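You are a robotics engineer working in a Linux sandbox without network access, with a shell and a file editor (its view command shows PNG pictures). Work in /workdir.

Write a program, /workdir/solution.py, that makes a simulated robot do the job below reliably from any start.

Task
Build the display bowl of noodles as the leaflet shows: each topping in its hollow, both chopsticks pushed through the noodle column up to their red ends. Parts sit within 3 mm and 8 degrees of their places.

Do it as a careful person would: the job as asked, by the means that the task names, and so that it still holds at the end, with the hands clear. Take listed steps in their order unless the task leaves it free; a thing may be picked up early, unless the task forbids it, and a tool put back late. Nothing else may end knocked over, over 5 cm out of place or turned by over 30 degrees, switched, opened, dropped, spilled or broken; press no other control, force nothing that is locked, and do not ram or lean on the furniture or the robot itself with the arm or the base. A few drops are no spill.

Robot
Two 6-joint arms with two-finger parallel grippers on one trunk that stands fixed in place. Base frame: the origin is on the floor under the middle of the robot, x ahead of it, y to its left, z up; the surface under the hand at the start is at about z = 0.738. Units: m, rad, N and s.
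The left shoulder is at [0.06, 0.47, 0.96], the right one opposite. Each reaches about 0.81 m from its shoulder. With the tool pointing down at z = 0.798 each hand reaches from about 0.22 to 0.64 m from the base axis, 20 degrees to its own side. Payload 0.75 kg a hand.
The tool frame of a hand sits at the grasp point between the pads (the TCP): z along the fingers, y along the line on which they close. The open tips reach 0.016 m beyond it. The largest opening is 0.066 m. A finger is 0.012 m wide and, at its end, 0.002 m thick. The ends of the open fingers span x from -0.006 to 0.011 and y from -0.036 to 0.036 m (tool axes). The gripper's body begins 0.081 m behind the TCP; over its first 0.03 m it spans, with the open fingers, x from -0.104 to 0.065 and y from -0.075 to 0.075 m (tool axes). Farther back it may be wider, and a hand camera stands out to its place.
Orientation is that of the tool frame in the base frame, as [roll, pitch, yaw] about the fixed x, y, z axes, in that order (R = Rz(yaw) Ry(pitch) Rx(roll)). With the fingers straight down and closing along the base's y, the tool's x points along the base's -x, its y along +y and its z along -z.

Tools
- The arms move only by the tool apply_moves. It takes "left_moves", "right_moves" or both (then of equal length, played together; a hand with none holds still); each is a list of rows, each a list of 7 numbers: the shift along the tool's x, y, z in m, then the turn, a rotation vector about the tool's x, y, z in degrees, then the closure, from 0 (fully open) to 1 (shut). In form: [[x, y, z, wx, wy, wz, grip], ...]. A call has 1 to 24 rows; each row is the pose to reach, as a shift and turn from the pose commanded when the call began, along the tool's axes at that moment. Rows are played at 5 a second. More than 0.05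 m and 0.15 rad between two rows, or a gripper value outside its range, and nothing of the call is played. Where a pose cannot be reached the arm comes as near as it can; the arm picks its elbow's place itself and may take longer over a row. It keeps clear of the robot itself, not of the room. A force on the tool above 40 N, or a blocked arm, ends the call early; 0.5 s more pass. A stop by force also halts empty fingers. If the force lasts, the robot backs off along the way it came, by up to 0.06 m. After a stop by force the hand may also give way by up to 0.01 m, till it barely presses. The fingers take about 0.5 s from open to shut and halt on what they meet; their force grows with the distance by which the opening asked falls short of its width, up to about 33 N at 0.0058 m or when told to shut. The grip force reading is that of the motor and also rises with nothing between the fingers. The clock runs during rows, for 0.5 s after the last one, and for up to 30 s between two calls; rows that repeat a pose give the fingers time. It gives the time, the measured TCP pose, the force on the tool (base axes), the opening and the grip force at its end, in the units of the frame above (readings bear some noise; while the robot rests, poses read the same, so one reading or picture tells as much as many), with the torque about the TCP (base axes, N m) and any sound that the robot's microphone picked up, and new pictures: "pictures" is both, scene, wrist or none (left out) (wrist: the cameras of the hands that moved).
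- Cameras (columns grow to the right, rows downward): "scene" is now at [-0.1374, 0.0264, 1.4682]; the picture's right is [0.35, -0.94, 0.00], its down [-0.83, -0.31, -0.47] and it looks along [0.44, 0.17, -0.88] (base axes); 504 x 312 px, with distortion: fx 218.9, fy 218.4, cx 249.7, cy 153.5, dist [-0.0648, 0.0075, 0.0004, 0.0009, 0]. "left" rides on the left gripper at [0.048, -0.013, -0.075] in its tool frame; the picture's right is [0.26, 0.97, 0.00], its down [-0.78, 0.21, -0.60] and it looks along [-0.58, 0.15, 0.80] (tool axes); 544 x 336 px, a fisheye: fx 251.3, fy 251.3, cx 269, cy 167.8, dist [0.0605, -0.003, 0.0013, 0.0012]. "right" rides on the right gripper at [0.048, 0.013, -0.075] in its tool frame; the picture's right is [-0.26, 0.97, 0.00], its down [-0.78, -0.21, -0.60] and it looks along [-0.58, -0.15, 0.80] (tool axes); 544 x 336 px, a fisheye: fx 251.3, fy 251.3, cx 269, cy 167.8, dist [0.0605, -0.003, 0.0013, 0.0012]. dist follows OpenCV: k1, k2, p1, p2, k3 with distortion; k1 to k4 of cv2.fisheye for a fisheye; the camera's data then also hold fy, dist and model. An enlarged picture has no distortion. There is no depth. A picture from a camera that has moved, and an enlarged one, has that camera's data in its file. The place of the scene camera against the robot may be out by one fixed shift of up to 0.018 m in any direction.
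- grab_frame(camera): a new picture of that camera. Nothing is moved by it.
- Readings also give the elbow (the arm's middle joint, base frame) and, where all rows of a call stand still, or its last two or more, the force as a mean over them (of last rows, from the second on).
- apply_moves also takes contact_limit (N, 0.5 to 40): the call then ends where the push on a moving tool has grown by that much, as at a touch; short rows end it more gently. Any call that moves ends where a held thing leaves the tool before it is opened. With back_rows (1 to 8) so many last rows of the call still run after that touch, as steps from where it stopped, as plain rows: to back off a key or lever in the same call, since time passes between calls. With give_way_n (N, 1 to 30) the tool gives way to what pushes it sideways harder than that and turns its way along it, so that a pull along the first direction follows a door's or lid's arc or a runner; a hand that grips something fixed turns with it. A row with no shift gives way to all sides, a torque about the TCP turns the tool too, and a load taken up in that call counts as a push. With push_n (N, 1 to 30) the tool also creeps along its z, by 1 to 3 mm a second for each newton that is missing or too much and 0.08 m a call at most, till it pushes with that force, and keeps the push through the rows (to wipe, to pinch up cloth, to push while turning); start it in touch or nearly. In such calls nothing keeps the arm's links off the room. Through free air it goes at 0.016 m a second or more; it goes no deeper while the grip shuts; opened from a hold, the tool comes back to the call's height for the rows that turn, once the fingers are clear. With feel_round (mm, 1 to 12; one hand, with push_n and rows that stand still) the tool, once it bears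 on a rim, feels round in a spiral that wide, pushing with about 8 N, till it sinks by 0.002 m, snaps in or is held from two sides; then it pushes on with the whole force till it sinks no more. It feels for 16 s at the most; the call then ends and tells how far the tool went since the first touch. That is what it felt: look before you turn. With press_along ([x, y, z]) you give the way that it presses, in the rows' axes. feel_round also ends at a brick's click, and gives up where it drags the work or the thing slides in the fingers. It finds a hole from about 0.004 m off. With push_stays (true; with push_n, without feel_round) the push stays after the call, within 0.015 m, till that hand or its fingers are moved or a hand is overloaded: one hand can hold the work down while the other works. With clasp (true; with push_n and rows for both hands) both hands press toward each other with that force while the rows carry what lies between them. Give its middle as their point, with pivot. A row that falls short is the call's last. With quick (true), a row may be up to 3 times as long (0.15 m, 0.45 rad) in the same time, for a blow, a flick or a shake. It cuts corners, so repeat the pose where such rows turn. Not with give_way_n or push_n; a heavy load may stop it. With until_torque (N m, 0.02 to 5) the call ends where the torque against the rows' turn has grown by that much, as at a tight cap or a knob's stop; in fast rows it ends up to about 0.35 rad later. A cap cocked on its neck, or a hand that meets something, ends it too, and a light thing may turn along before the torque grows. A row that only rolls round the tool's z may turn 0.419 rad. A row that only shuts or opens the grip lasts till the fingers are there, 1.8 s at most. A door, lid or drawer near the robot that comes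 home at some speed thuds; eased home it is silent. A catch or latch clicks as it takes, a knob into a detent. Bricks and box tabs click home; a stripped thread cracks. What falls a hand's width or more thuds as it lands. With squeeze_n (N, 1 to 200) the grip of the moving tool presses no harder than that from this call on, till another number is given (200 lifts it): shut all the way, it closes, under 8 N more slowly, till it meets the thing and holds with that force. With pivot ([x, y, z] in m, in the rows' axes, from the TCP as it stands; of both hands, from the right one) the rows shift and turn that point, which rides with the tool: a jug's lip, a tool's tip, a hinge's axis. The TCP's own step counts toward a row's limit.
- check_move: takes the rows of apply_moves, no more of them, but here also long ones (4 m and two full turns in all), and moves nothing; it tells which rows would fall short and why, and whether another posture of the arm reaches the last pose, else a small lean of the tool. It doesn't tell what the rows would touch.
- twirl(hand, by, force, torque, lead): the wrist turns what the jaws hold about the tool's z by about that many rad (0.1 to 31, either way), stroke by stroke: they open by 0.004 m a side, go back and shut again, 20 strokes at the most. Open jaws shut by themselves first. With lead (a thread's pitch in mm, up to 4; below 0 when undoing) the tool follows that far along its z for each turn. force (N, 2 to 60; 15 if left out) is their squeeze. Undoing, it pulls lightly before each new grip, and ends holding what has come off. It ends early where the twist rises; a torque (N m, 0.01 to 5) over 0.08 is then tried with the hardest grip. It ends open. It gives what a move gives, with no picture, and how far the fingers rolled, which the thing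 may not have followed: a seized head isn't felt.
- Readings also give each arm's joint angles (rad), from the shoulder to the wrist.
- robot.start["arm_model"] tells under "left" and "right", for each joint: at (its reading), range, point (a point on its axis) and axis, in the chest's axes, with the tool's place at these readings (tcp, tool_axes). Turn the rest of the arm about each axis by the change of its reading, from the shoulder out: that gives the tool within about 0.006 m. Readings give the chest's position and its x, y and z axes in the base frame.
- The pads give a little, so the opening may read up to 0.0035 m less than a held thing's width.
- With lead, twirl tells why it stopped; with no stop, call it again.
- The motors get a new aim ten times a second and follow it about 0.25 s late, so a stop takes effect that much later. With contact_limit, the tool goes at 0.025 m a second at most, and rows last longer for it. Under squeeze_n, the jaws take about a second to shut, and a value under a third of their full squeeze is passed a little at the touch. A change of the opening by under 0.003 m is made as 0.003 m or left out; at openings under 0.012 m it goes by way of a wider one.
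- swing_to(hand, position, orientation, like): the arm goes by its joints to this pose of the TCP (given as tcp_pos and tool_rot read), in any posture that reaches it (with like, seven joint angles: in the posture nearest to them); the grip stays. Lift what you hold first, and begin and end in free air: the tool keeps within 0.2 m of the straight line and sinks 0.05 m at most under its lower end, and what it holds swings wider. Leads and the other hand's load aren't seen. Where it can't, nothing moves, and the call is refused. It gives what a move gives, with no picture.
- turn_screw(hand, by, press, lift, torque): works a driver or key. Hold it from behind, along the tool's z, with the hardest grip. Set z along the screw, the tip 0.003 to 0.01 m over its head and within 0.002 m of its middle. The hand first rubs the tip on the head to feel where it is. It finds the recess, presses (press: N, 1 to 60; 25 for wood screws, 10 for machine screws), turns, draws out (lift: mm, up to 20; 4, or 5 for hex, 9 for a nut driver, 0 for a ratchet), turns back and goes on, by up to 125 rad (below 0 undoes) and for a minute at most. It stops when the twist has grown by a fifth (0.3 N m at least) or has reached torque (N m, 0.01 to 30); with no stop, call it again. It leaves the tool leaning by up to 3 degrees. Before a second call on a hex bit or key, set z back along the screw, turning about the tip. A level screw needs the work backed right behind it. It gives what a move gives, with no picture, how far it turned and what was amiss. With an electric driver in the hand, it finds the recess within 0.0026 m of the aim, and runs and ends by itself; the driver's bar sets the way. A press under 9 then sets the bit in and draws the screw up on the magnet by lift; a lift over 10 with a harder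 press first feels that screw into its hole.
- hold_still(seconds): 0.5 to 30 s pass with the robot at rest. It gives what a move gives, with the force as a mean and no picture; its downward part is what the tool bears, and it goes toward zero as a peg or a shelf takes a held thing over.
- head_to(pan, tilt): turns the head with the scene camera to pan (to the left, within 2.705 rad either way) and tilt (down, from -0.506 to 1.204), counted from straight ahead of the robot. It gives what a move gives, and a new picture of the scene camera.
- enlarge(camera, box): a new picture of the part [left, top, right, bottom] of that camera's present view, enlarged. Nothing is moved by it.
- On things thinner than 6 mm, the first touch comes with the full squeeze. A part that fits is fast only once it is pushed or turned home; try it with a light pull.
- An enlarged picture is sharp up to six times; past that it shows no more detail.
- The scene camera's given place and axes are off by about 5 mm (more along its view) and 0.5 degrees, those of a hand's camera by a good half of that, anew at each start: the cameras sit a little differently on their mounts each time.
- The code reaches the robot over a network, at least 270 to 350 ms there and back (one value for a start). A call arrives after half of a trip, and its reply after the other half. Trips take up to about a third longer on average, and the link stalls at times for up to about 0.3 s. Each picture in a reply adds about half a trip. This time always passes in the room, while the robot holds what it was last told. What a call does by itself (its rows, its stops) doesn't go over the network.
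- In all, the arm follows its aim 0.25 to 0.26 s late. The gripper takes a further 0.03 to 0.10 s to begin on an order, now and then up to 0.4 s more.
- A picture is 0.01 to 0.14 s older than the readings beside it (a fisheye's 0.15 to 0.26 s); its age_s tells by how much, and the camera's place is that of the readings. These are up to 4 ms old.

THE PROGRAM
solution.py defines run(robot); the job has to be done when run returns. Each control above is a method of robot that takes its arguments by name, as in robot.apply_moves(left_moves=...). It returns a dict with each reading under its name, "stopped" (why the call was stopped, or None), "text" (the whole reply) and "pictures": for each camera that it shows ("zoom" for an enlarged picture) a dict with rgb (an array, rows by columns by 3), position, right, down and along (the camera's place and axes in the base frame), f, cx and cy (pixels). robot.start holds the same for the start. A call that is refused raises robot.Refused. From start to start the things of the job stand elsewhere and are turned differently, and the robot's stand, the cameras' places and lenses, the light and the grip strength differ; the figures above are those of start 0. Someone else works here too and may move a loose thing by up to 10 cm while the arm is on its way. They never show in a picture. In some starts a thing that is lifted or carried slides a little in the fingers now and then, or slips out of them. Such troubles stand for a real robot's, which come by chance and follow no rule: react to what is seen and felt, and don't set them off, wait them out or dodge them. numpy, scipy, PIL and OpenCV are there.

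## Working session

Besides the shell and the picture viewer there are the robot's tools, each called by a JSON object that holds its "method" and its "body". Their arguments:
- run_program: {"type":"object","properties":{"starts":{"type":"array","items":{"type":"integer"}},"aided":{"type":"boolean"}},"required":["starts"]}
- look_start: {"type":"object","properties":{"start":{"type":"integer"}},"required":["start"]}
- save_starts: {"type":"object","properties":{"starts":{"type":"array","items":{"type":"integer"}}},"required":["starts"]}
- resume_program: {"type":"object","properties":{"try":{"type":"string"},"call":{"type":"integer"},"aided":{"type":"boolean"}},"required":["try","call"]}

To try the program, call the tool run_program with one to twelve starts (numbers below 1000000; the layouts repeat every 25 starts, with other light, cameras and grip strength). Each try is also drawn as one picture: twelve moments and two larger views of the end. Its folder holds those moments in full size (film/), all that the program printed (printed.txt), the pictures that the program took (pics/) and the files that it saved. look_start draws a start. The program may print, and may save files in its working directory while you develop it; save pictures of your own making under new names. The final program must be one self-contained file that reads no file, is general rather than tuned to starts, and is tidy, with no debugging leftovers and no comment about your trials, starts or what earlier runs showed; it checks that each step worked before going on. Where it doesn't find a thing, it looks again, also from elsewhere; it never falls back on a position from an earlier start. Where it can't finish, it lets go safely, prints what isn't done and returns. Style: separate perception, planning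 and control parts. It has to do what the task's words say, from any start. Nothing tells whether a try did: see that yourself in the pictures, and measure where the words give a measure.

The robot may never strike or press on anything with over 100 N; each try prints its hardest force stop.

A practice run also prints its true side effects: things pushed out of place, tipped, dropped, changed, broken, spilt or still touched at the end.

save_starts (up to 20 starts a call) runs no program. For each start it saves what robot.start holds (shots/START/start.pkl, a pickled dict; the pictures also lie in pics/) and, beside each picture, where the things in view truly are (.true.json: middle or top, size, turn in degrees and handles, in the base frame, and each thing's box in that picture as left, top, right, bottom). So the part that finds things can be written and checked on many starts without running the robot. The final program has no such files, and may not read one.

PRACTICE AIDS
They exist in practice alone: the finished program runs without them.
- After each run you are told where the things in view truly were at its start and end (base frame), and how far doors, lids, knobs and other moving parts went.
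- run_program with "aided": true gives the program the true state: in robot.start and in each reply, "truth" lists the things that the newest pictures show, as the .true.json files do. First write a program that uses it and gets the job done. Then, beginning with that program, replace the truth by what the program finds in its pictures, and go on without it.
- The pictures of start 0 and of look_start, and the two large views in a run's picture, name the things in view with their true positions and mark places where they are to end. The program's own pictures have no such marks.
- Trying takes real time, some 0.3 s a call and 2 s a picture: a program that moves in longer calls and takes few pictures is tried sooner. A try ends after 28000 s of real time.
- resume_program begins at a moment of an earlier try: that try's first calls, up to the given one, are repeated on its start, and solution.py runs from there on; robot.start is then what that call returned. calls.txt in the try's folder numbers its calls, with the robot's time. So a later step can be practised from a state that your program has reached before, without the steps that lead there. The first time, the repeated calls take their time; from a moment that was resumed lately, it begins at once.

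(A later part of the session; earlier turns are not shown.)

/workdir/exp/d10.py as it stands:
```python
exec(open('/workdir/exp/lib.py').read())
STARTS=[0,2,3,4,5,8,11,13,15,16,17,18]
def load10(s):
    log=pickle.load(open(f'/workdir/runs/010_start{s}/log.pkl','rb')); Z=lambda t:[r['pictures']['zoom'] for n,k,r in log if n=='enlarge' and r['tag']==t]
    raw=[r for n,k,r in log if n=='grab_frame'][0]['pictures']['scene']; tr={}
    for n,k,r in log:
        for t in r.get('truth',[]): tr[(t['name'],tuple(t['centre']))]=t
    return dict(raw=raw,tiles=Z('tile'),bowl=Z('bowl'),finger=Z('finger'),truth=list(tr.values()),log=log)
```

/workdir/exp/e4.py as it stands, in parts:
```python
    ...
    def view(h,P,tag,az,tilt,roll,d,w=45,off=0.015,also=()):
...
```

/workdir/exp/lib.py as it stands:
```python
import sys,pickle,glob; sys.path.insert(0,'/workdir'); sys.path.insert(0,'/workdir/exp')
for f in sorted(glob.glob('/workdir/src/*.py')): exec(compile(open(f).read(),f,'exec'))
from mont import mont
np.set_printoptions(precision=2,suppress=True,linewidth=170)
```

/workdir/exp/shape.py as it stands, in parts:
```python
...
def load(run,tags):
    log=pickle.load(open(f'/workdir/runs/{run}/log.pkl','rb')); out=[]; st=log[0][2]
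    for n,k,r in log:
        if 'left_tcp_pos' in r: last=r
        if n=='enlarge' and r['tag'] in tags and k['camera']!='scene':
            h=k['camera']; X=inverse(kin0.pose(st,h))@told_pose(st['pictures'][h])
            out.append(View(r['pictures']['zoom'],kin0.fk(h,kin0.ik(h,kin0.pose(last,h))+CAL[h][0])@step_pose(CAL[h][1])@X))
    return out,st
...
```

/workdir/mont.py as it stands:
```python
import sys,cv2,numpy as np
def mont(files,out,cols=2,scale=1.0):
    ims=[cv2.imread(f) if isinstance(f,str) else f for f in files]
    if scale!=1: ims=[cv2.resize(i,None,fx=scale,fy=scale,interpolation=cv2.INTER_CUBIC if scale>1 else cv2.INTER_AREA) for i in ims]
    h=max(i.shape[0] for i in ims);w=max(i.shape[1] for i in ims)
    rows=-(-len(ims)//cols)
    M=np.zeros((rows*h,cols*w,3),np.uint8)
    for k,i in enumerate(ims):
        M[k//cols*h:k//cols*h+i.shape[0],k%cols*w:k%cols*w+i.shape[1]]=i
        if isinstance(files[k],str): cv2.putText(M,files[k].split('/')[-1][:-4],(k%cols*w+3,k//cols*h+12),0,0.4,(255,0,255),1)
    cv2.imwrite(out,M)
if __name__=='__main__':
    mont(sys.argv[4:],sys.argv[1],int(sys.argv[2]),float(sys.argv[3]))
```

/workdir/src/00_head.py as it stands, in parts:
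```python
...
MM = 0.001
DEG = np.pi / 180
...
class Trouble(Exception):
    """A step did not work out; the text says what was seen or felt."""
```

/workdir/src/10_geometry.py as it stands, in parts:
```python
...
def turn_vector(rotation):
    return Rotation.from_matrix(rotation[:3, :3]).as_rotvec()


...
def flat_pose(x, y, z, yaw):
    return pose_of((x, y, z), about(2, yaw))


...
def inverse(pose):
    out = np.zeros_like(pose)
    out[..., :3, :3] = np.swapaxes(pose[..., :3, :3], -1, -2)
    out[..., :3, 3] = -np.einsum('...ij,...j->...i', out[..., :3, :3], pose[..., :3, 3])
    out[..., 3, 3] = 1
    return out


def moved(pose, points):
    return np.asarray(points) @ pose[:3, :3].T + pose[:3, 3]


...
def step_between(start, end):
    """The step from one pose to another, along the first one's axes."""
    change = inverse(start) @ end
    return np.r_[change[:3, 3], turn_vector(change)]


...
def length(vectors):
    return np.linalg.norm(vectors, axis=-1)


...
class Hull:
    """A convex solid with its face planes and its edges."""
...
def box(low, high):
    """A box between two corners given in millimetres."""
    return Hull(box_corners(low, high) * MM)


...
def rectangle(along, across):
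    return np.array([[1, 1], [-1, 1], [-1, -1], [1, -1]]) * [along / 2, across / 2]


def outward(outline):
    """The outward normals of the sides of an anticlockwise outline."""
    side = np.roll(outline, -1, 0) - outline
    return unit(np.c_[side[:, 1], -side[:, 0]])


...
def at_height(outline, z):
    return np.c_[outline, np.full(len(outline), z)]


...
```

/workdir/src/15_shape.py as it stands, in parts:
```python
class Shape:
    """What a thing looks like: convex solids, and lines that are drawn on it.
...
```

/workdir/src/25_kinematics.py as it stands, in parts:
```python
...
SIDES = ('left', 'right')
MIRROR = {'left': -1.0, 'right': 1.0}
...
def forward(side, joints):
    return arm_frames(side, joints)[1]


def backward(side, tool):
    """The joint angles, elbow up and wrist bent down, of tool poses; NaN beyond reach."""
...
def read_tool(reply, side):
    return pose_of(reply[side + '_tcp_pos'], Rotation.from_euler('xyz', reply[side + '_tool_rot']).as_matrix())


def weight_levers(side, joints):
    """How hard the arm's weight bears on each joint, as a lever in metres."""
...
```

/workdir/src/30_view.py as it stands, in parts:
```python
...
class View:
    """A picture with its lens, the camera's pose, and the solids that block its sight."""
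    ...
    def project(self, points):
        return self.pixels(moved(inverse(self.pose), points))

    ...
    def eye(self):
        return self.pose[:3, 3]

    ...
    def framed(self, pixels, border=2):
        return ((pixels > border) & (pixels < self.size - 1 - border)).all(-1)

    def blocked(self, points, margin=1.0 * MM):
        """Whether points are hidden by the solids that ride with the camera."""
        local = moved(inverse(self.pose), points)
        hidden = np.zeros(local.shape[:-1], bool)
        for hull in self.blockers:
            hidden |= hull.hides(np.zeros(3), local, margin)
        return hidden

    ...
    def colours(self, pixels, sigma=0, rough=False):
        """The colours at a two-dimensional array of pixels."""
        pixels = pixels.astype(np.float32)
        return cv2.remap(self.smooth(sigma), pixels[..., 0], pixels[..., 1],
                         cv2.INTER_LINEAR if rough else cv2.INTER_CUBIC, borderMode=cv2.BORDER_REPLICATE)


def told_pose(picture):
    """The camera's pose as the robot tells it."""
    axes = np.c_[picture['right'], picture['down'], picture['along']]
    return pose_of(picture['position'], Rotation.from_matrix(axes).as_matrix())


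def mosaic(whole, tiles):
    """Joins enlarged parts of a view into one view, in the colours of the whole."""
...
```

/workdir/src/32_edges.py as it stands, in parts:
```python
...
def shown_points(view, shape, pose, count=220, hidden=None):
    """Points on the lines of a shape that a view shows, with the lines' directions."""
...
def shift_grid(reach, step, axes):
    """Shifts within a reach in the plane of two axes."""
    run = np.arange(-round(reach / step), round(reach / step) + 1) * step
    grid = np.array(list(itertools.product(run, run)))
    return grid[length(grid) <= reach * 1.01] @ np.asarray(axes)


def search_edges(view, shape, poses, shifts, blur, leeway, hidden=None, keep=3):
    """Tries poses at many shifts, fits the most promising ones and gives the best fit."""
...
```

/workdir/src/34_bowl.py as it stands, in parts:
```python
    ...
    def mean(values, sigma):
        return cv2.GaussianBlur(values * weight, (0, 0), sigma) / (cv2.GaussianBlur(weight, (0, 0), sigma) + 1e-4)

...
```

View /workdir/pics/a.png

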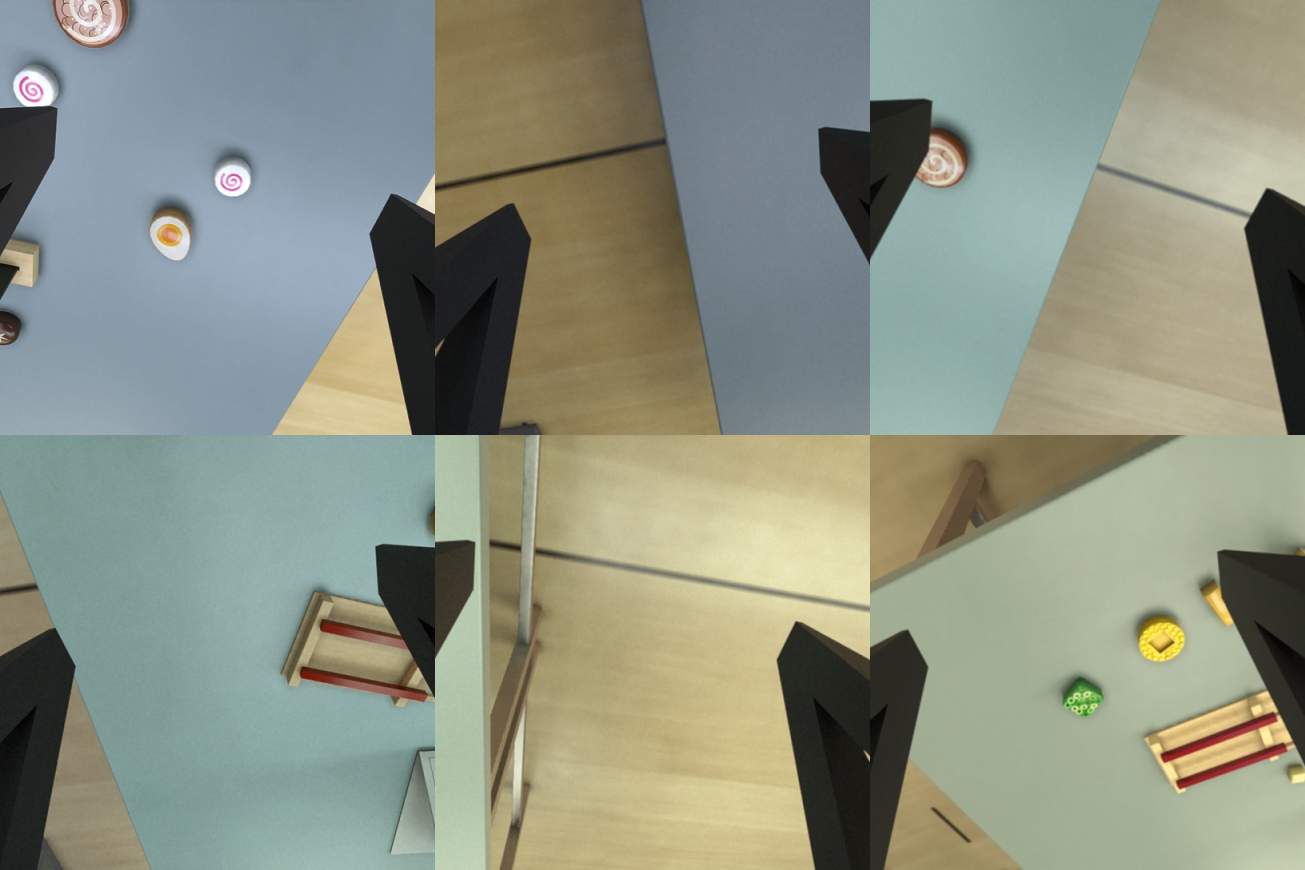

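```bash
cd /workdir && cat > src/26_hand.py <<'E'
FULL_OPENING = 66 * MM
TIP = 16 * MM
FINGER_SECTIONS = ((16, -5, 5, 0, 0.7), (-14, -16.3, 10.6, 3.3, 15.4), (-56, -29, 25, 8, 29), (-81, -29, 25, 8, 29))


def finger(sign, opening, sections=FINGER_SECTIONS):
    """A finger in the tool frame, from its sections: z, the span of x, and the span of y."""
    return Hull(np.array([[x, sign * (y + opening / MM / 2), z] for z, *xs, inner, outer in sections
                          for x in xs for y in (inner, outer)]) * MM)


def fingers(opening):
    return [finger(sign, opening, FINGER_SECTIONS[k:k + n]) for sign in (1, -1) for k, n in ((0, 2), (1, 3))]


def hand_body(side):
    """The gripper's body, its camera, its bracket and the wrist, in the tool frame."""
    low, high = sorted((-2 * MIRROR[side], 28 * MIRROR[side]))
    return [box((-42, -77, -118), (34, 77, -79)), box((28, low, -104), (64, high, -74)),
            box((-120, -26, -148), (-30, 26, -100)), box((-34, -34, -240), (34, 34, -116))]


E
cat > exp/t_f1.py <<'E'
exec(open('/workdir/exp/d10.py').read())
def draw(v,sh,T,hidden=None):
    pts,_=shown_points(v,sh,T,500,hidden); im=np.ascontiguousarray(v.rgb[...,::-1]).clip(0,255).astype(np.uint8)
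    for p in v.project(moved(T,pts)): cv2.circle(im,tuple(int(round(x)) for x in p),1,(255,255,0),-1)
    return im
ims=[]
for s in STARTS:
    d=load10(s); st=d['log'][0][2]
    for h,z in zip(SIDES,d['finger']):
        X=inverse(read_tool(st,h))@told_pose(st['pictures'][h]); v=View(z,X); w=st[h+'_gripper_width']
        sh=Shape([finger(sg,w,FINGER_SECTIONS[:2]) for sg in (1,-1)])
        hid=lambda view,P:P[:,2]<-11*MM
        f=search_edges(v,sh,[np.eye(4)],shift_grid(8*MM,0.5*MM,np.eye(3)[:2]),0.5*MM,np.r_[3*MM,3*MM,3*MM,.4*DEG,.4*DEG,.4*DEG],hid)
        print(s,h,w,round(f.support,2),step_between(np.eye(4),f.pose)*[1e3,1e3,1e3,57,57,57],np.sqrt(np.diag(f.spread))[:3]*1e3,X[:3,3]*1e3)
        ims.append(draw(v,sh,f.pose,hid))
mont(ims[:6],'pics/a.png',3,0.8)
E
python exp/t_f1.py
```

```text
0 left 0.066 0.88 [ 6.58  0.9  -4.37 -0.02  0.02  0.37] [0.08 0.12 0.18] [ 48.56 -12.53 -75.53]
0 right 0.066 0.77 [-2.51  0.68  3.35 -0.05  0.08 -0.16] [0.07 0.12 0.17] [ 47.13  11.05 -75.14]
2 left 0.066 0.89 [ 1.42 -0.5  -1.33 -0.05  0.09  0.46] [0.08 0.12 0.18] [ 48.64 -12.73 -75.34]
2 right 0.066 0.85 [ 1.77 -2.54 -2.2  -0.11  0.11 -0.34] [0.08 0.11 0.19] [ 47.31  11.29 -75.26]
3 left 0.0659 0.89 [ 6.28 -3.9  -4.13 -0.09  0.02  0.07] [0.09 0.15 0.17] [ 48.38 -12.74 -75.5 ]
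3 right 0.0659 0.86 [ 2.48 -1.89 -0.78 -0.13  0.07 -0.35] [0.07 0.11 0.19] [ 47.16  11.17 -75.16]
4 left 0.066 0.89 [ 1.69 -1.43  2.12  0.07  0.16  0.09] [0.07 0.12 0.18] [ 48.33 -12.78 -75.17]
4 right 0.066 0.82 [ 1.44 -3.63  4.68 -0.14  0.1  -0.25] [0.07 0.09 0.19] [ 46.98  11.1  -75.11]
5 left 0.066 0.88 [ 7.61  1.35 -4.03 -0.05  0.2   0.48] [0.07 0.11 0.18] [ 48.28 -12.69 -75.67]
5 right 0.066 0.89 [ 2.95 -1.27  0.12  0.05  0.22 -0.52] [0.07 0.11 0.18] [ 47.26  10.92 -75.08]
8 left 0.0659 0.6 [ 6.73  4.77 -2.75 -0.28 -0.14  0.66] [0.08 0.13 0.24] [ 48.44 -13.05 -75.3 ]
8 right 0.0659 0.88 [ 5.34 -2.25 -2.1  -0.31 -0.04 -0.09] [0.07 0.11 0.18] [ 47.05  10.78 -75.24]
11 left 0.0659 0.88 [ 7.28  2.76 -2.46  0.24 -0.    0.32] [0.07 0.11 0.19] [ 48.09 -12.83 -75.44]
11 right 0.0659 0.88 [ 1.18 -0.86  1.65 -0.15 -0.02 -0.1 ] [0.07 0.11 0.18] [ 47.09  11.14 -75.01]
13 left 0.066 0.89 [ 4.01 -3.35  0.8   0.12  0.01  0.01] [0.08 0.13 0.17] [ 48.65 -12.45 -75.29]
13 right 0.066 0.88 [ 2.46 -6.31  1.44 -0.17 -0.09 -0.29] [0.07 0.1  0.2 ] [ 47.34  10.9  -75.63]
15 left 0.0661 0.83 [4.14 2.21 3.24 0.23 0.19 0.1 ] [0.07 0.09 0.19] [ 48.56 -13.   -75.38]
15 right 0.0661 0.44 [ 1.59 -2.19 -0.43 -0.57  0.    0.68] [0.13 0.12 0.36] [ 47.38  11.43 -75.14]
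16 left 0.0661 0.89 [ 7.6  -3.11 -3.17  0.05  0.09 -0.04] [0.08 0.14 0.17] [ 48.7  -12.85 -75.2 ]
16 right 0.0661 0.88 [ 1.55  2.96 -1.69 -0.1  -0.06  0.08] [0.09 0.14 0.17] [ 46.81  11.02 -75.13]
17 left 0.066 0.88 [ 4.9  -0.3  -2.16  0.18  0.03  0.07] [0.07 0.12 0.18] [ 48.58 -12.92 -75.38]
17 right 0.066 0.87 [ 1.38 -2.77 -4.36 -0.21  0.07 -0.21] [0.08 0.12 0.18] [ 47.13  10.99 -75.45]
18 left 0.066 0.89 [ 4.98 -2.51  0.34  0.12  0.07  0.1 ] [0.07 0.13 0.18] [ 48.92 -13.15 -75.21]
18 right 0.066 0.86 [ 3.83 -1.88  0.67 -0.19  0.21 -0.26] [0.07 0.11 0.19] [ 47.06  11.22 -75.14]
```

View /workdir/pics/a.png

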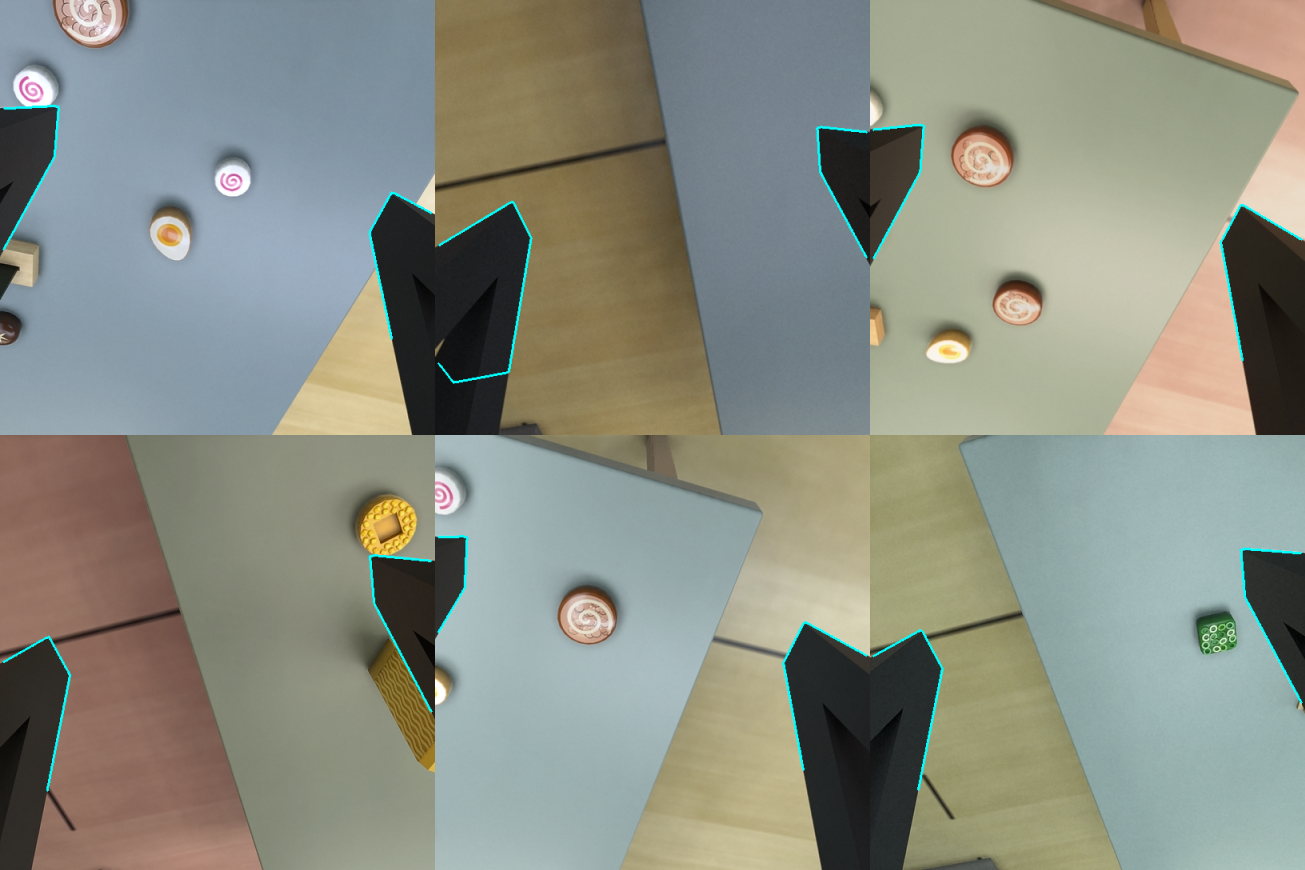

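```bash
cd /workdir
cat > exp/t_k.py <<'E'
exec(open('/workdir/exp/lib.py').read())
def jac(h,q):
    T=forward(h,q); return np.array([np.r_[(forward(h,q+d)-T)[:3,3],turn_vector(forward(h,q+d)[:3,:3]@T[:3,:3].T)]/1e-5 for d in np.eye(6)*1e-5]).T
for f in glob.glob('runs/009_start*/log.pkl'):
    log=pickle.load(open(f,'rb'))
    for h in SIDES:
        E=[];Tq=[];L=[]
        for n,k,r in log:
            if r.get('side')==h and r['tag']=='lag':
                q=backward(h,read_tool(r,h)); E.append(r['aim']-q); Tq.append(jac(h,q).T@np.r_[r[h+'_force'],r[h+'_moment']]); L.append(weight_levers(h,q))
        E,Tq,L=map(np.array,(E,Tq,L)); ok=(abs(E)<0.06).all(1); E,Tq,L=E[ok],Tq[ok],L[ok]
        print(f,h,len(E))
        for j in range(6):
            A=np.c_[E[:,j],L[:,j],np.ones(len(E))]; c=np.linalg.lstsq(A,Tq[:,j],rcond=None)[0]; print('  ',j,c,'res',(A@c-Tq[:,j]).std().round(3),'sd',Tq[:,j].std().round(3), 'Esd',(E[:,j].std()*1e3).round(1))
print({k:v for k,v in log[-1][2].items() if k not in('truth','pictures')})
E
python exp/t_k.py
```

```text
runs/009_start7/log.pkl left 0
   0 [0. 0. 0.] res nan sd nan Esd nan
   1 [0. 0. 0.] res nan sd nan Esd nan
   2 [0. 0. 0.] res nan sd nan Esd nan
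   3 [0. 0. 0.] res nan sd nan Esd nan
   4 [0. 0. 0.] res nan sd nan Esd nan
   5 [0. 0. 0.] res nan sd nan Esd nan
runs/009_start7/log.pkl right 0
   0 [0. 0. 0.] res nan sd nan Esd nan
   1 [0. 0. 0.] res nan sd nan Esd nan
   2 [0. 0. 0.] res nan sd nan Esd nan
   3 [0. 0. 0.] res nan sd nan Esd nan
   4 [0. 0. 0.] res nan sd nan Esd nan
   5 [0. 0. 0.] res nan sd nan Esd nan
runs/009_start17/log.pkl left 74
   0 [-3.08  0.    0.11] res 0.35 sd 0.35 Esd 5.4
   1 [-32.89   2.11  -0.45] res 0.868 sd 0.96 Esd 10.4
   2 [-284.29   30.47  -10.44] res 1.445 sd 2.698 Esd 7.6
   3 [-7.91  0.   -0.06] res 0.195 sd 0.201 Esd 6.1
   4 [-103.62   14.85   -0.39] res 1.486 sd 1.633 Esd 6.3
   5 [ 1.34  0.   -0.01] res 0.061 sd 0.062 Esd 7.2
runs/009_start17/log.pkl right 74
   0 [-21.6    0.     0.03] res 0.271 sd 0.284 Esd 4.1
   1 [-69.68   1.16  -0.74] res 1.126 sd 1.419 Esd 12.0
   2 [-238.29   -8.62    0.38] res 1.94 sd 2.627 Esd 7.7
   3 [-12.07   0.     0.  ] res 0.111 sd 0.13 Esd 5.6
   4 [-128.69    5.6    -0.48] res 1.466 sd 1.632 Esd 5.5
   5 [ 0.8   0.   -0.01] res 0.069 sd 0.069 Esd 5.8
runs/009_start10/log.pkl left 74
   0 [-26.48   0.     0.05] res 0.356 sd 0.37 Esd 3.7
   1 [-41.23   1.63  -0.42] res 0.822 sd 0.935 Esd 9.5
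   2 [-329.47   -8.08    0.13] res 1.483 sd 2.636 Esd 6.7
   3 [-11.75   0.    -0.07] res 0.214 sd 0.225 Esd 5.9
   4 [-128.7     1.45   -0.05] res 1.396 sd 1.597 Esd 6.0
   5 [ 0.03  0.   -0.01] res 0.061 sd 0.061 Esd 5.9
runs/009_start10/log.pkl right 74
   0 [-19.42   0.     0.04] res 0.267 sd 0.275 Esd 3.4
   1 [-70.7    0.88  -0.86] res 1.229 sd 1.526 Esd 12.4
   2 [-259.51   29.89  -10.02] res 1.739 sd 2.913 Esd 8.5
   3 [-5.44  0.    0.01] res 0.118 sd 0.12 Esd 4.4
   4 [-86.96  -6.5   -0.18] res 1.645 sd 1.699 Esd 5.4
   5 [-1.33  0.    0.  ] res 0.059 sd 0.059 Esd 5.4
{'stopped': None, 'text': "time: 330.9\nleft_tcp_pos: [0.249, 0.5496, 1.0441]\nleft_tool_rot: [-3.131, -0.014, 3.142]\nleft_force: [1.3, 0.5, -5.9]\nleft_moment: [0.07, -0.29, 0.04]\nleft_gripper_width: 0.066\nleft_grasp_force: 0.1\nleft_joint angles: [-0.401, -0.499, 0.0, 2.098, 0.003, 1.562, -0.403]\nleft_elbow: [-0.024, 0.4337, 1.2519]\nright_tcp_pos: [0.2492, -0.5486, 1.0428]\nright_tool_rot: [3.131, -0.026, 3.138]\nright_force: [1.8, 1.1, -6.5]\nright_moment: [-0.17, -0.16, -0.03]\nright_gripper_width: 0.066\nright_grasp_force: 0.1\nright_joint angles: [-0.394, -0.492, 0.0, 2.096, 0.0, 1.566, -0.393]\nright_elbow: [-0.0221, -0.436, 1.2529]\nright joints allow a turn about the tool's z of: [3.316, -2.618]\nchest position: [0.0001, -0.0, 0.96]\nchest axes: [[1.0, 0.0, 0.0], [0.0, 1.0, 0.0], [0.0, 0.0, 1.0]]\nhead pan, tilt: [-0.086, 0.956]", 'time': 330.9, 'left_tcp_pos': [0.249, 0.5496, 1.0441], 'left_tool_rot': [-3.131, -0.014, 3.142], 'left_force': [1.3, 0.5, -5.9], 'left_moment': [0.07, -0.29, 0.04], 'left_gripper_width': 0.066, 'left_grasp_force': 0.1, 'left_joint angles': [-0.401, -0.499, 0.0, 2.098, 0.003, 1.562, -0.403], 'left_elbow': [-0.024, 0.4337, 1.2519], 'right_tcp_pos': [0.2492, -0.5486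, 1.0428], 'right_tool_rot': [3.131, -0.026, 3.138], 'right_force': [1.8, 1.1, -6.5], 'right_moment': [-0.17, -0.16, -0.03], 'right_gripper_width': 0.066, 'right_grasp_force': 0.1, 'right_joint angles': [-0.394, -0.492, 0.0, 2.096, 0.0, 1.566, -0.393], 'right_elbow': [-0.0221, -0.436, 1.2529], "right joints allow a turn about the tool's z of": [3.316, -2.618], 'chest position': [0.0001, -0.0, 0.96], 'chest axes': [[1.0, 0.0, 0.0], [0.0, 1.0, 0.0], [0.0, 0.0, 1.0]], 'head pan, tilt': [-0.086, 0.956], 'tag': 'move', 'aim': array([-0.4 , -0.51,  2.08,  0.  ,  1.57, -0.4 ]), 'side': 'right'}
numpy/_core/_methods.py:222: RuntimeWarning: Degrees of freedom <= 0 for slice
  ret = _var(a, axis=axis, dtype=dtype, out=out, ddof=ddof,
numpy/_core/_methods.py:180: RuntimeWarning: invalid value encountered in divide
  arrmean = um.true_divide(arrmean, div, out=arrmean,
numpy/_core/_methods.py:214: RuntimeWarning: invalid value encountered in scalar divide
  ret = ret.dtype.type(ret / rcount)
```

```bash
cd /workdir && cat > exp/t_s0.py <<'E'
exec(open('/workdir/exp/d10.py').read())
out={}
for s in STARTS:
    d=load10(s); raw=View(d['raw']); b=[t for t in d['truth'] if 'bowl' in t['name']][0]; B=flat_pose(*b['centre'][:2],b['foot_top_z'][0]+SURFACE_HEIGHT,b['yaw']*DEG)
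    g=pickle.load(open('exp/bowl10.pkl','rb'))[s]; m=mosaic(raw,d['tiles']); pose=B@inverse(g)@m.pose
    out[s]=dict(pic=dict(rgb=m.rgb.clip(0,255).astype(np.uint8),f=m.focal[0],cx=m.centre[0],cy=m.centre[1]),pose=pose,bowl=B,truth=d['truth'],raw=d['raw'])
    print(s,m.size,[t['name'][:22] for t in d['truth'] if not any(k in t['name'] for k in('pork','egg','fish','mush','corn','butter','onion','bamboo','seaweed sh','red display'))])
pickle.dump(out,open('exp/mos.pkl','wb'))
mont([out[s]['pic']['rgb'][...,::-1] for s in (3,18)],'pics/a.png',1,0.85)
E
python exp/t_s0.py
```

```text
0 [1506  549] []
2 [1517  553] []
3 [1823  603] []
4 [1792  595] []
5 [1667  577] []
8 [1710  585] []
11 [1690  581] []
13 [1549  557] []
15 [1549  557] []
16 [1895  615] []
17 [1694  581] []
18 [1792  595] []
```

View /workdir/pics/a.png

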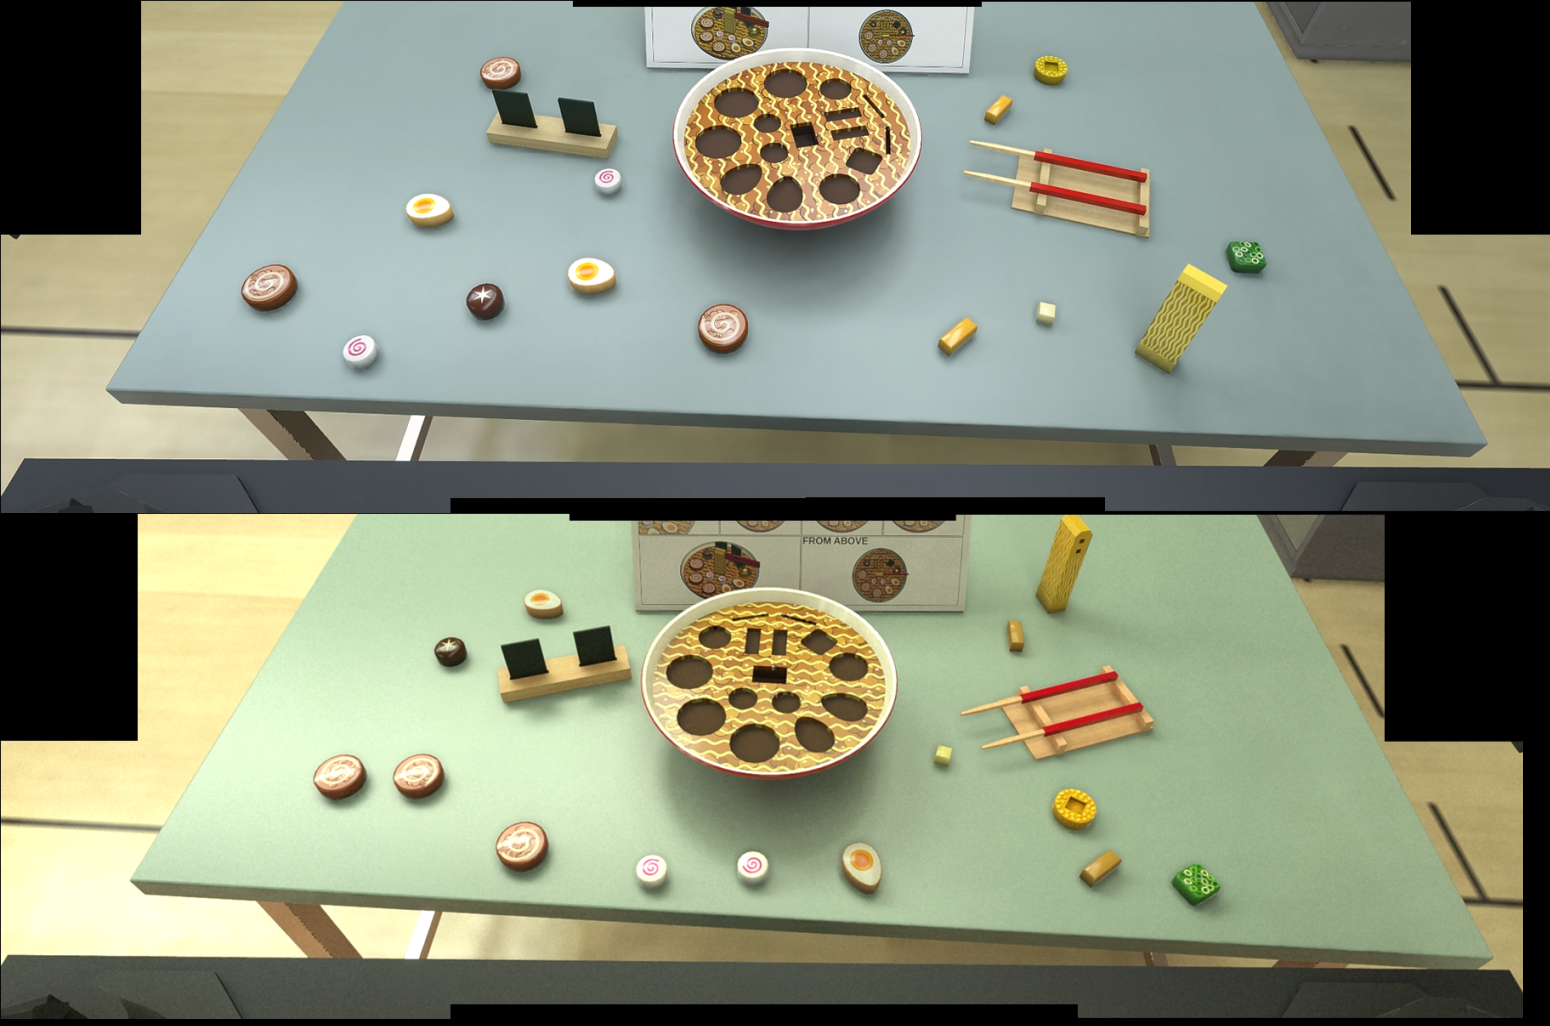

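```bash
cd /workdir && python - <<'E'
import json,glob,collections
for s in range(20):
    T={}
    for f in glob.glob(f'shots/{s}/pics/*.true.json'):
        j=json.load(open(f)); j=j if isinstance(j,list) else j.get('things',j)
        for t in j: T[(t['name'],tuple(t['centre']))]=t
    print(s,len(T),[(t['name'],t['centre'],t['size'],t['yaw']) for t in T.values() if not any(k in t['name'] for k in('pork','egg','fish','mush','corn','butter','onion','bamboo','seaweed sh','red display'))])
E
```

```text
0 16 []
1 16 []
2 16 []
3 16 []
4 16 []
5 16 []
6 16 []
7 16 []
8 16 []
9 16 []
10 16 []
11 16 []
12 16 []
13 16 []
14 16 []
15 16 []
16 16 []
17 16 []
18 16 []
19 16 [('plastic noodle column', [0.43, -0.319, 0.803], [0.036, 0.024, 0.131], -149.0), ('red chopstick', [0.452, -0.104, 0.759], [0.2, 0.008, 0.008], -79.0)]
```

```bash
cd /workdir && cat > exp/t_s1.py <<'E'
exec(open('/workdir/exp/lib.py').read())
M=pickle.load(open('exp/mos.pkl','rb')); ims=[]
for s,d in M.items():
    v=View(d['pic'],d['pose']); zt=d['bowl'][2,3]-SURFACE_HEIGHT
    X,Y=np.meshgrid(np.arange(0.85,0.15,-0.0027),np.arange(0.7,-0.7,-0.0027),indexing='ij'); P=v.project(np.stack([X,Y,0*X+zt],-1))
    im=np.ascontiguousarray((v.colours(P,1.0)*v.framed(P)[...,None]).clip(0,255).astype(np.uint8)[...,::-1])
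    px=lambda x,y:(int((0.7-y)/0.0027),int((0.85-x)/0.0027))
    for y in (.47,-.47): cv2.circle(im,px(0.06,y),int(0.58/0.0027),(255,0,0),1)
    cv2.circle(im,px(0.36,0),50,(0,0,255),1); cv2.putText(im,str(s),(5,20),0,0.7,(255,0,255),2); ims.append(im)
mont(ims,'pics/a.png',3,1)
E
python exp/t_s1.py
```

```text
(no output)
```

View /workdir/pics/a.png

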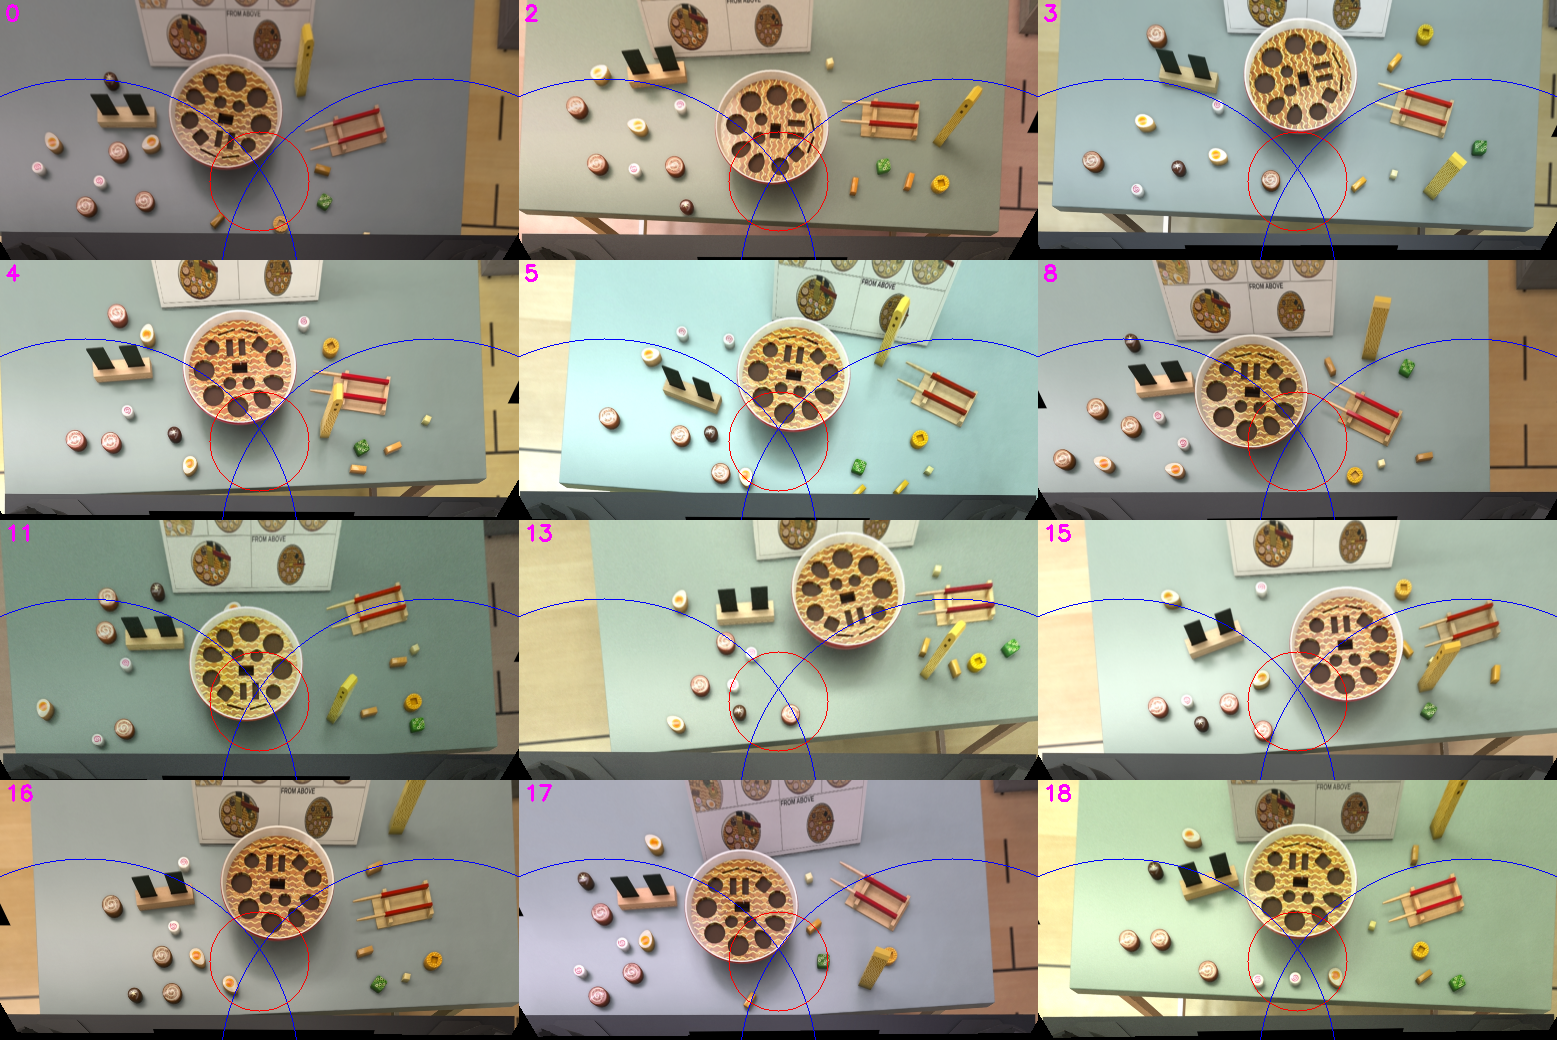

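```bash
cd /workdir
cat > src/36_table.py <<'E'
# ======================================================================================
# Perception: the table and what lies on it
# ======================================================================================

def disc(radius):
    return cv2.getStructuringElement(cv2.MORPH_ELLIPSE, (2 * radius + 1, 2 * radius + 1))


def regions(mask, least):
    """The connected parts of a mask that have at least so many pixels."""
    _, labels, stats, _ = cv2.connectedComponentsWithStats(mask.astype(np.uint8), connectivity=4)
    return [labels == label for label in np.flatnonzero(stats[1:, cv2.CC_STAT_AREA] >= least) + 1]


def inside_by(outline, points):
    """How far points lie inside an anticlockwise convex outline."""
    normals = outward(outline)
    return ((outline * normals).sum(1) - np.asarray(points)[..., :2] @ normals.T).min(-1)


class TableMap:
    """A view laid flat on the table, a millimetre to the pixel, and where it shows bare table."""
    CORNER = np.array([0.16, -0.72])
    SIZE = (700, 1440)

    def __init__(self, view, height, surely_table):
        self.view, self.height = view, height
        self.points = self.place(np.stack(np.meshgrid(*map(np.arange, self.SIZE)), -1))
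        coarse = self.points[::4, ::4]
        pixels = view.project(self.points)
        self.picture = view.colours(pixels, 0.6, True)
        self.valid = (view.framed(pixels) & (self.picture.max(-1) > 2)
                      & (cv2.resize(view.blocked(coarse, 4 * MM).astype(np.float32), self.SIZE) == 0))
        light = np.log(cv2.GaussianBlur(self.picture, (0, 0), 1.0) + 20)
        slope = np.sqrt(sum((cv2.Sobel(light, -1, *way) ** 2).sum(-1) for way in ((1, 0), (0, 1)))) / 8
        tint = light - light.mean(-1, keepdims=True)
        sample = self.valid & (inside_by(surely_table, self.points) > 0)
        if sample.sum() < 3000:
            raise Trouble('the table is not in view')
        plain = self.valid & (slope < 0.012 + 3 * np.median(slope[sample]))
        plain &= length(tint - np.median(tint[sample & plain], 0)) < 0.07
        plain = cv2.morphologyEx(plain.astype(np.uint8), cv2.MORPH_OPEN, disc(3))
        self.bare = np.any([np.zeros_like(sample)] + [each for each in regions(plain, 2000)
                                                      if (each & sample).sum() > 1000], 0)
        weight = self.bare[::4, ::4, None].astype(np.float32)
        total = cv2.GaussianBlur(np.dstack([self.picture[::4, ::4] * weight, weight]), (0, 0), 14)
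        total += 1e-4 * total.mean((0, 1)) + 1e-12
        self.ground = cv2.resize(total[..., :3] / total[..., 3:], self.SIZE)

    def place(self, cells):
        flat = self.CORNER + np.asarray(cells) * MM
        return np.concatenate([flat, np.full(flat.shape[:-1] + (1,), self.height)], -1)

    def cells(self, points):
        """The cells at which the view shows points that lie above the table."""
        eye = self.view.eye
        flat = eye + (points - eye) * ((self.height - eye[2]) / np.minimum(points[..., 2] - eye[2], -MM))[..., None]
        return np.clip(np.round((flat[..., :2] - self.CORNER) / MM), -4000, 4000).astype(np.int32)

    def shadow(self, solids, pose, margin=0):
        """Where the view shows solids."""
        mask = np.zeros(self.bare.shape, np.uint8)
        for solid in solids:
            outline = cv2.convexHull(self.cells(moved(pose, solid.corners)))
            cv2.fillConvexPoly(mask, outline, 1)
            if margin:
                cv2.polylines(mask, [outline], True, 1, 2 * margin)
        return mask > 0

    def outline(self, mask):
        """The convex outline of a mask, on the table."""
        corners = cv2.approxPolyDP(cv2.convexHull(cv2.findNonZero(mask.astype(np.uint8))), 2.0, True)
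        return self.place(corners[:, 0])[:, :2]
E
cat > exp/t_s2.py <<'E'
exec(open('/workdir/exp/lib.py').read()); import time
M=pickle.load(open('exp/mos.pkl','rb')); ims=[]
for s,d in M.items():
    v=View(d['pic'],d['pose']); zt=d['bowl'][2,3]-SURFACE_HEIGHT; t0=time.time()
    m=TableMap(v,zt,rectangle(0.3,0.7)+[0.47,d['bowl'][1,3]]); print(s,round(time.time()-t0,1),len(m.outline(m.bare)))
    im=m.picture.copy(); im[m.bare]=(0,0,120); im=np.ascontiguousarray(im.clip(0,255).astype(np.uint8)[...,::-1]); cv2.polylines(im,[m.cells(at_height(m.outline(m.bare),zt))],True,(0,255,0),2)
    ims.append(cv2.resize(np.ascontiguousarray(im.transpose(1,0,2)[::-1,::-1]),None,fx=0.36,fy=0.36,interpolation=cv2.INTER_AREA))
mont(ims,'pics/a.png',3,1)
E
python exp/t_s2.py
```

```text
0 0.4 7
2 0.4 6
3 0.3 6
4 0.3 7
5 0.3 9
8 0.3 5
11 0.3 9
13 0.3 7
15 0.3 6
16 0.3 7
17 0.3 7
18 0.3 7
```

View /workdir/pics/a.png

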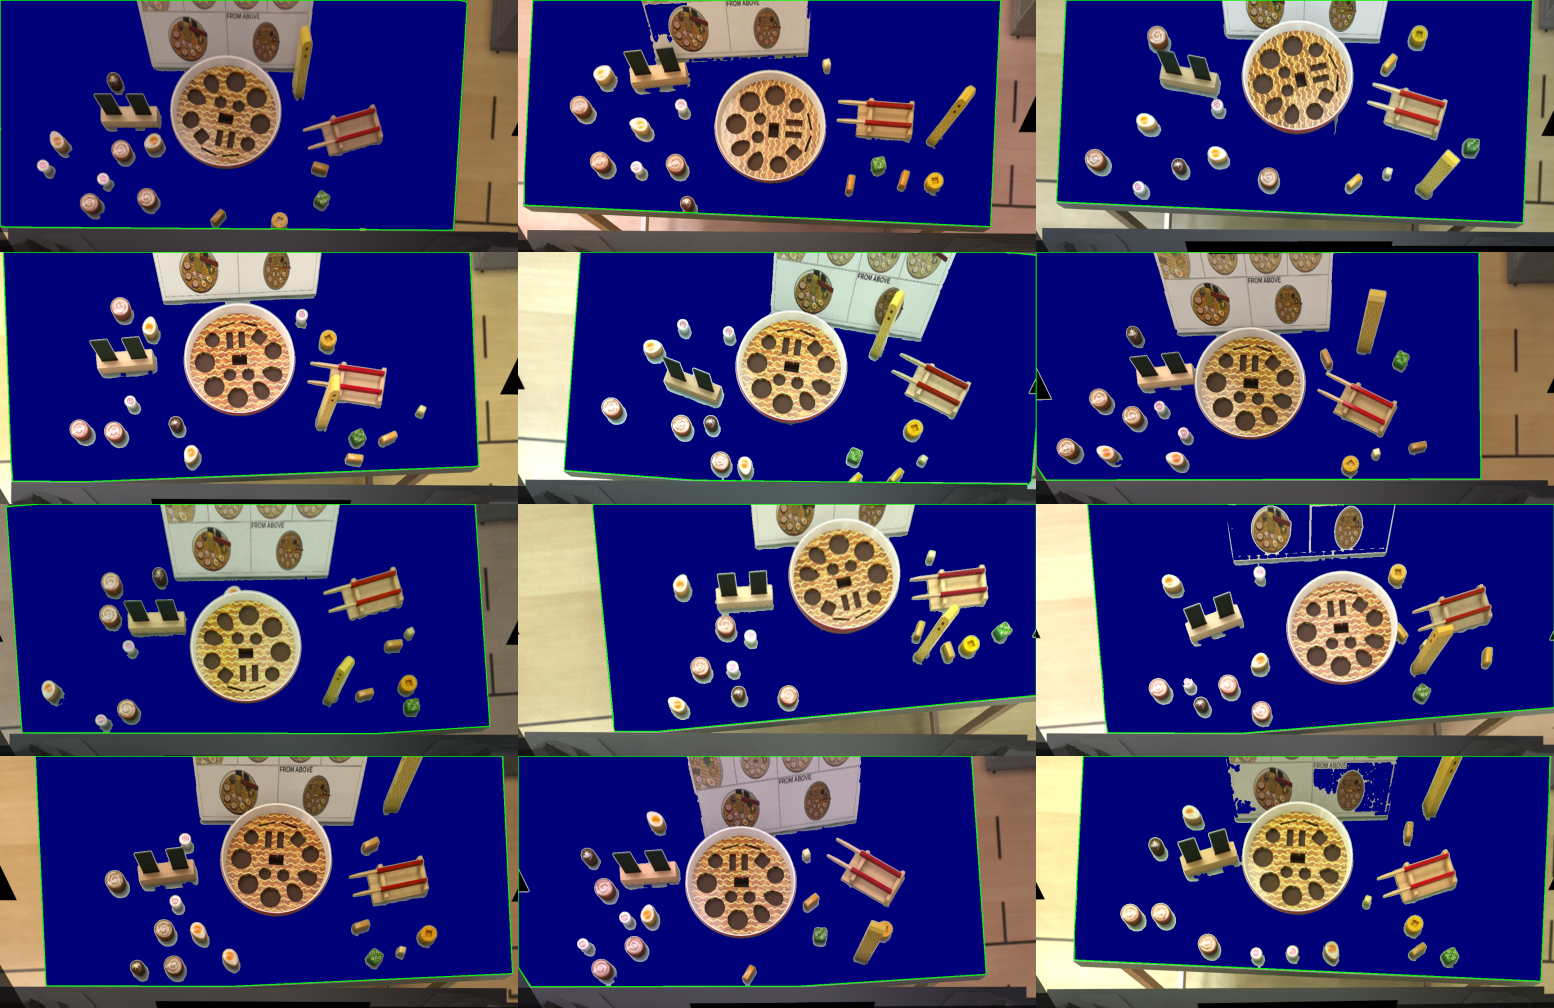

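```bash
cd /workdir && cat > exp/t_s3.py <<'E'
exec(open('/workdir/exp/lib.py').read())
M=pickle.load(open('exp/mos.pkl','rb')); ims=[]
log=pickle.load(open('runs/007_start7/log.pkl','rb'))
for n,k,r in log:
    if n=='enlarge' and r['tag']=='chop': ims.append(r['pictures']['zoom']['rgb'][...,::-1])
log=pickle.load(open('runs/006_start7/log.pkl','rb'))
Z=[r['pictures']['zoom']['rgb'][...,::-1] for n,k,r in log if n=='enlarge' and r['tag']=='part']
print(len(ims),len(Z)); ims=ims[:3]+Z[6:8]+[M[5]['raw']['rgb'][...,::-1]]
mont(ims,'pics/a.png',3,0.9)
E
python exp/t_s3.py
```

```text
3 16
```

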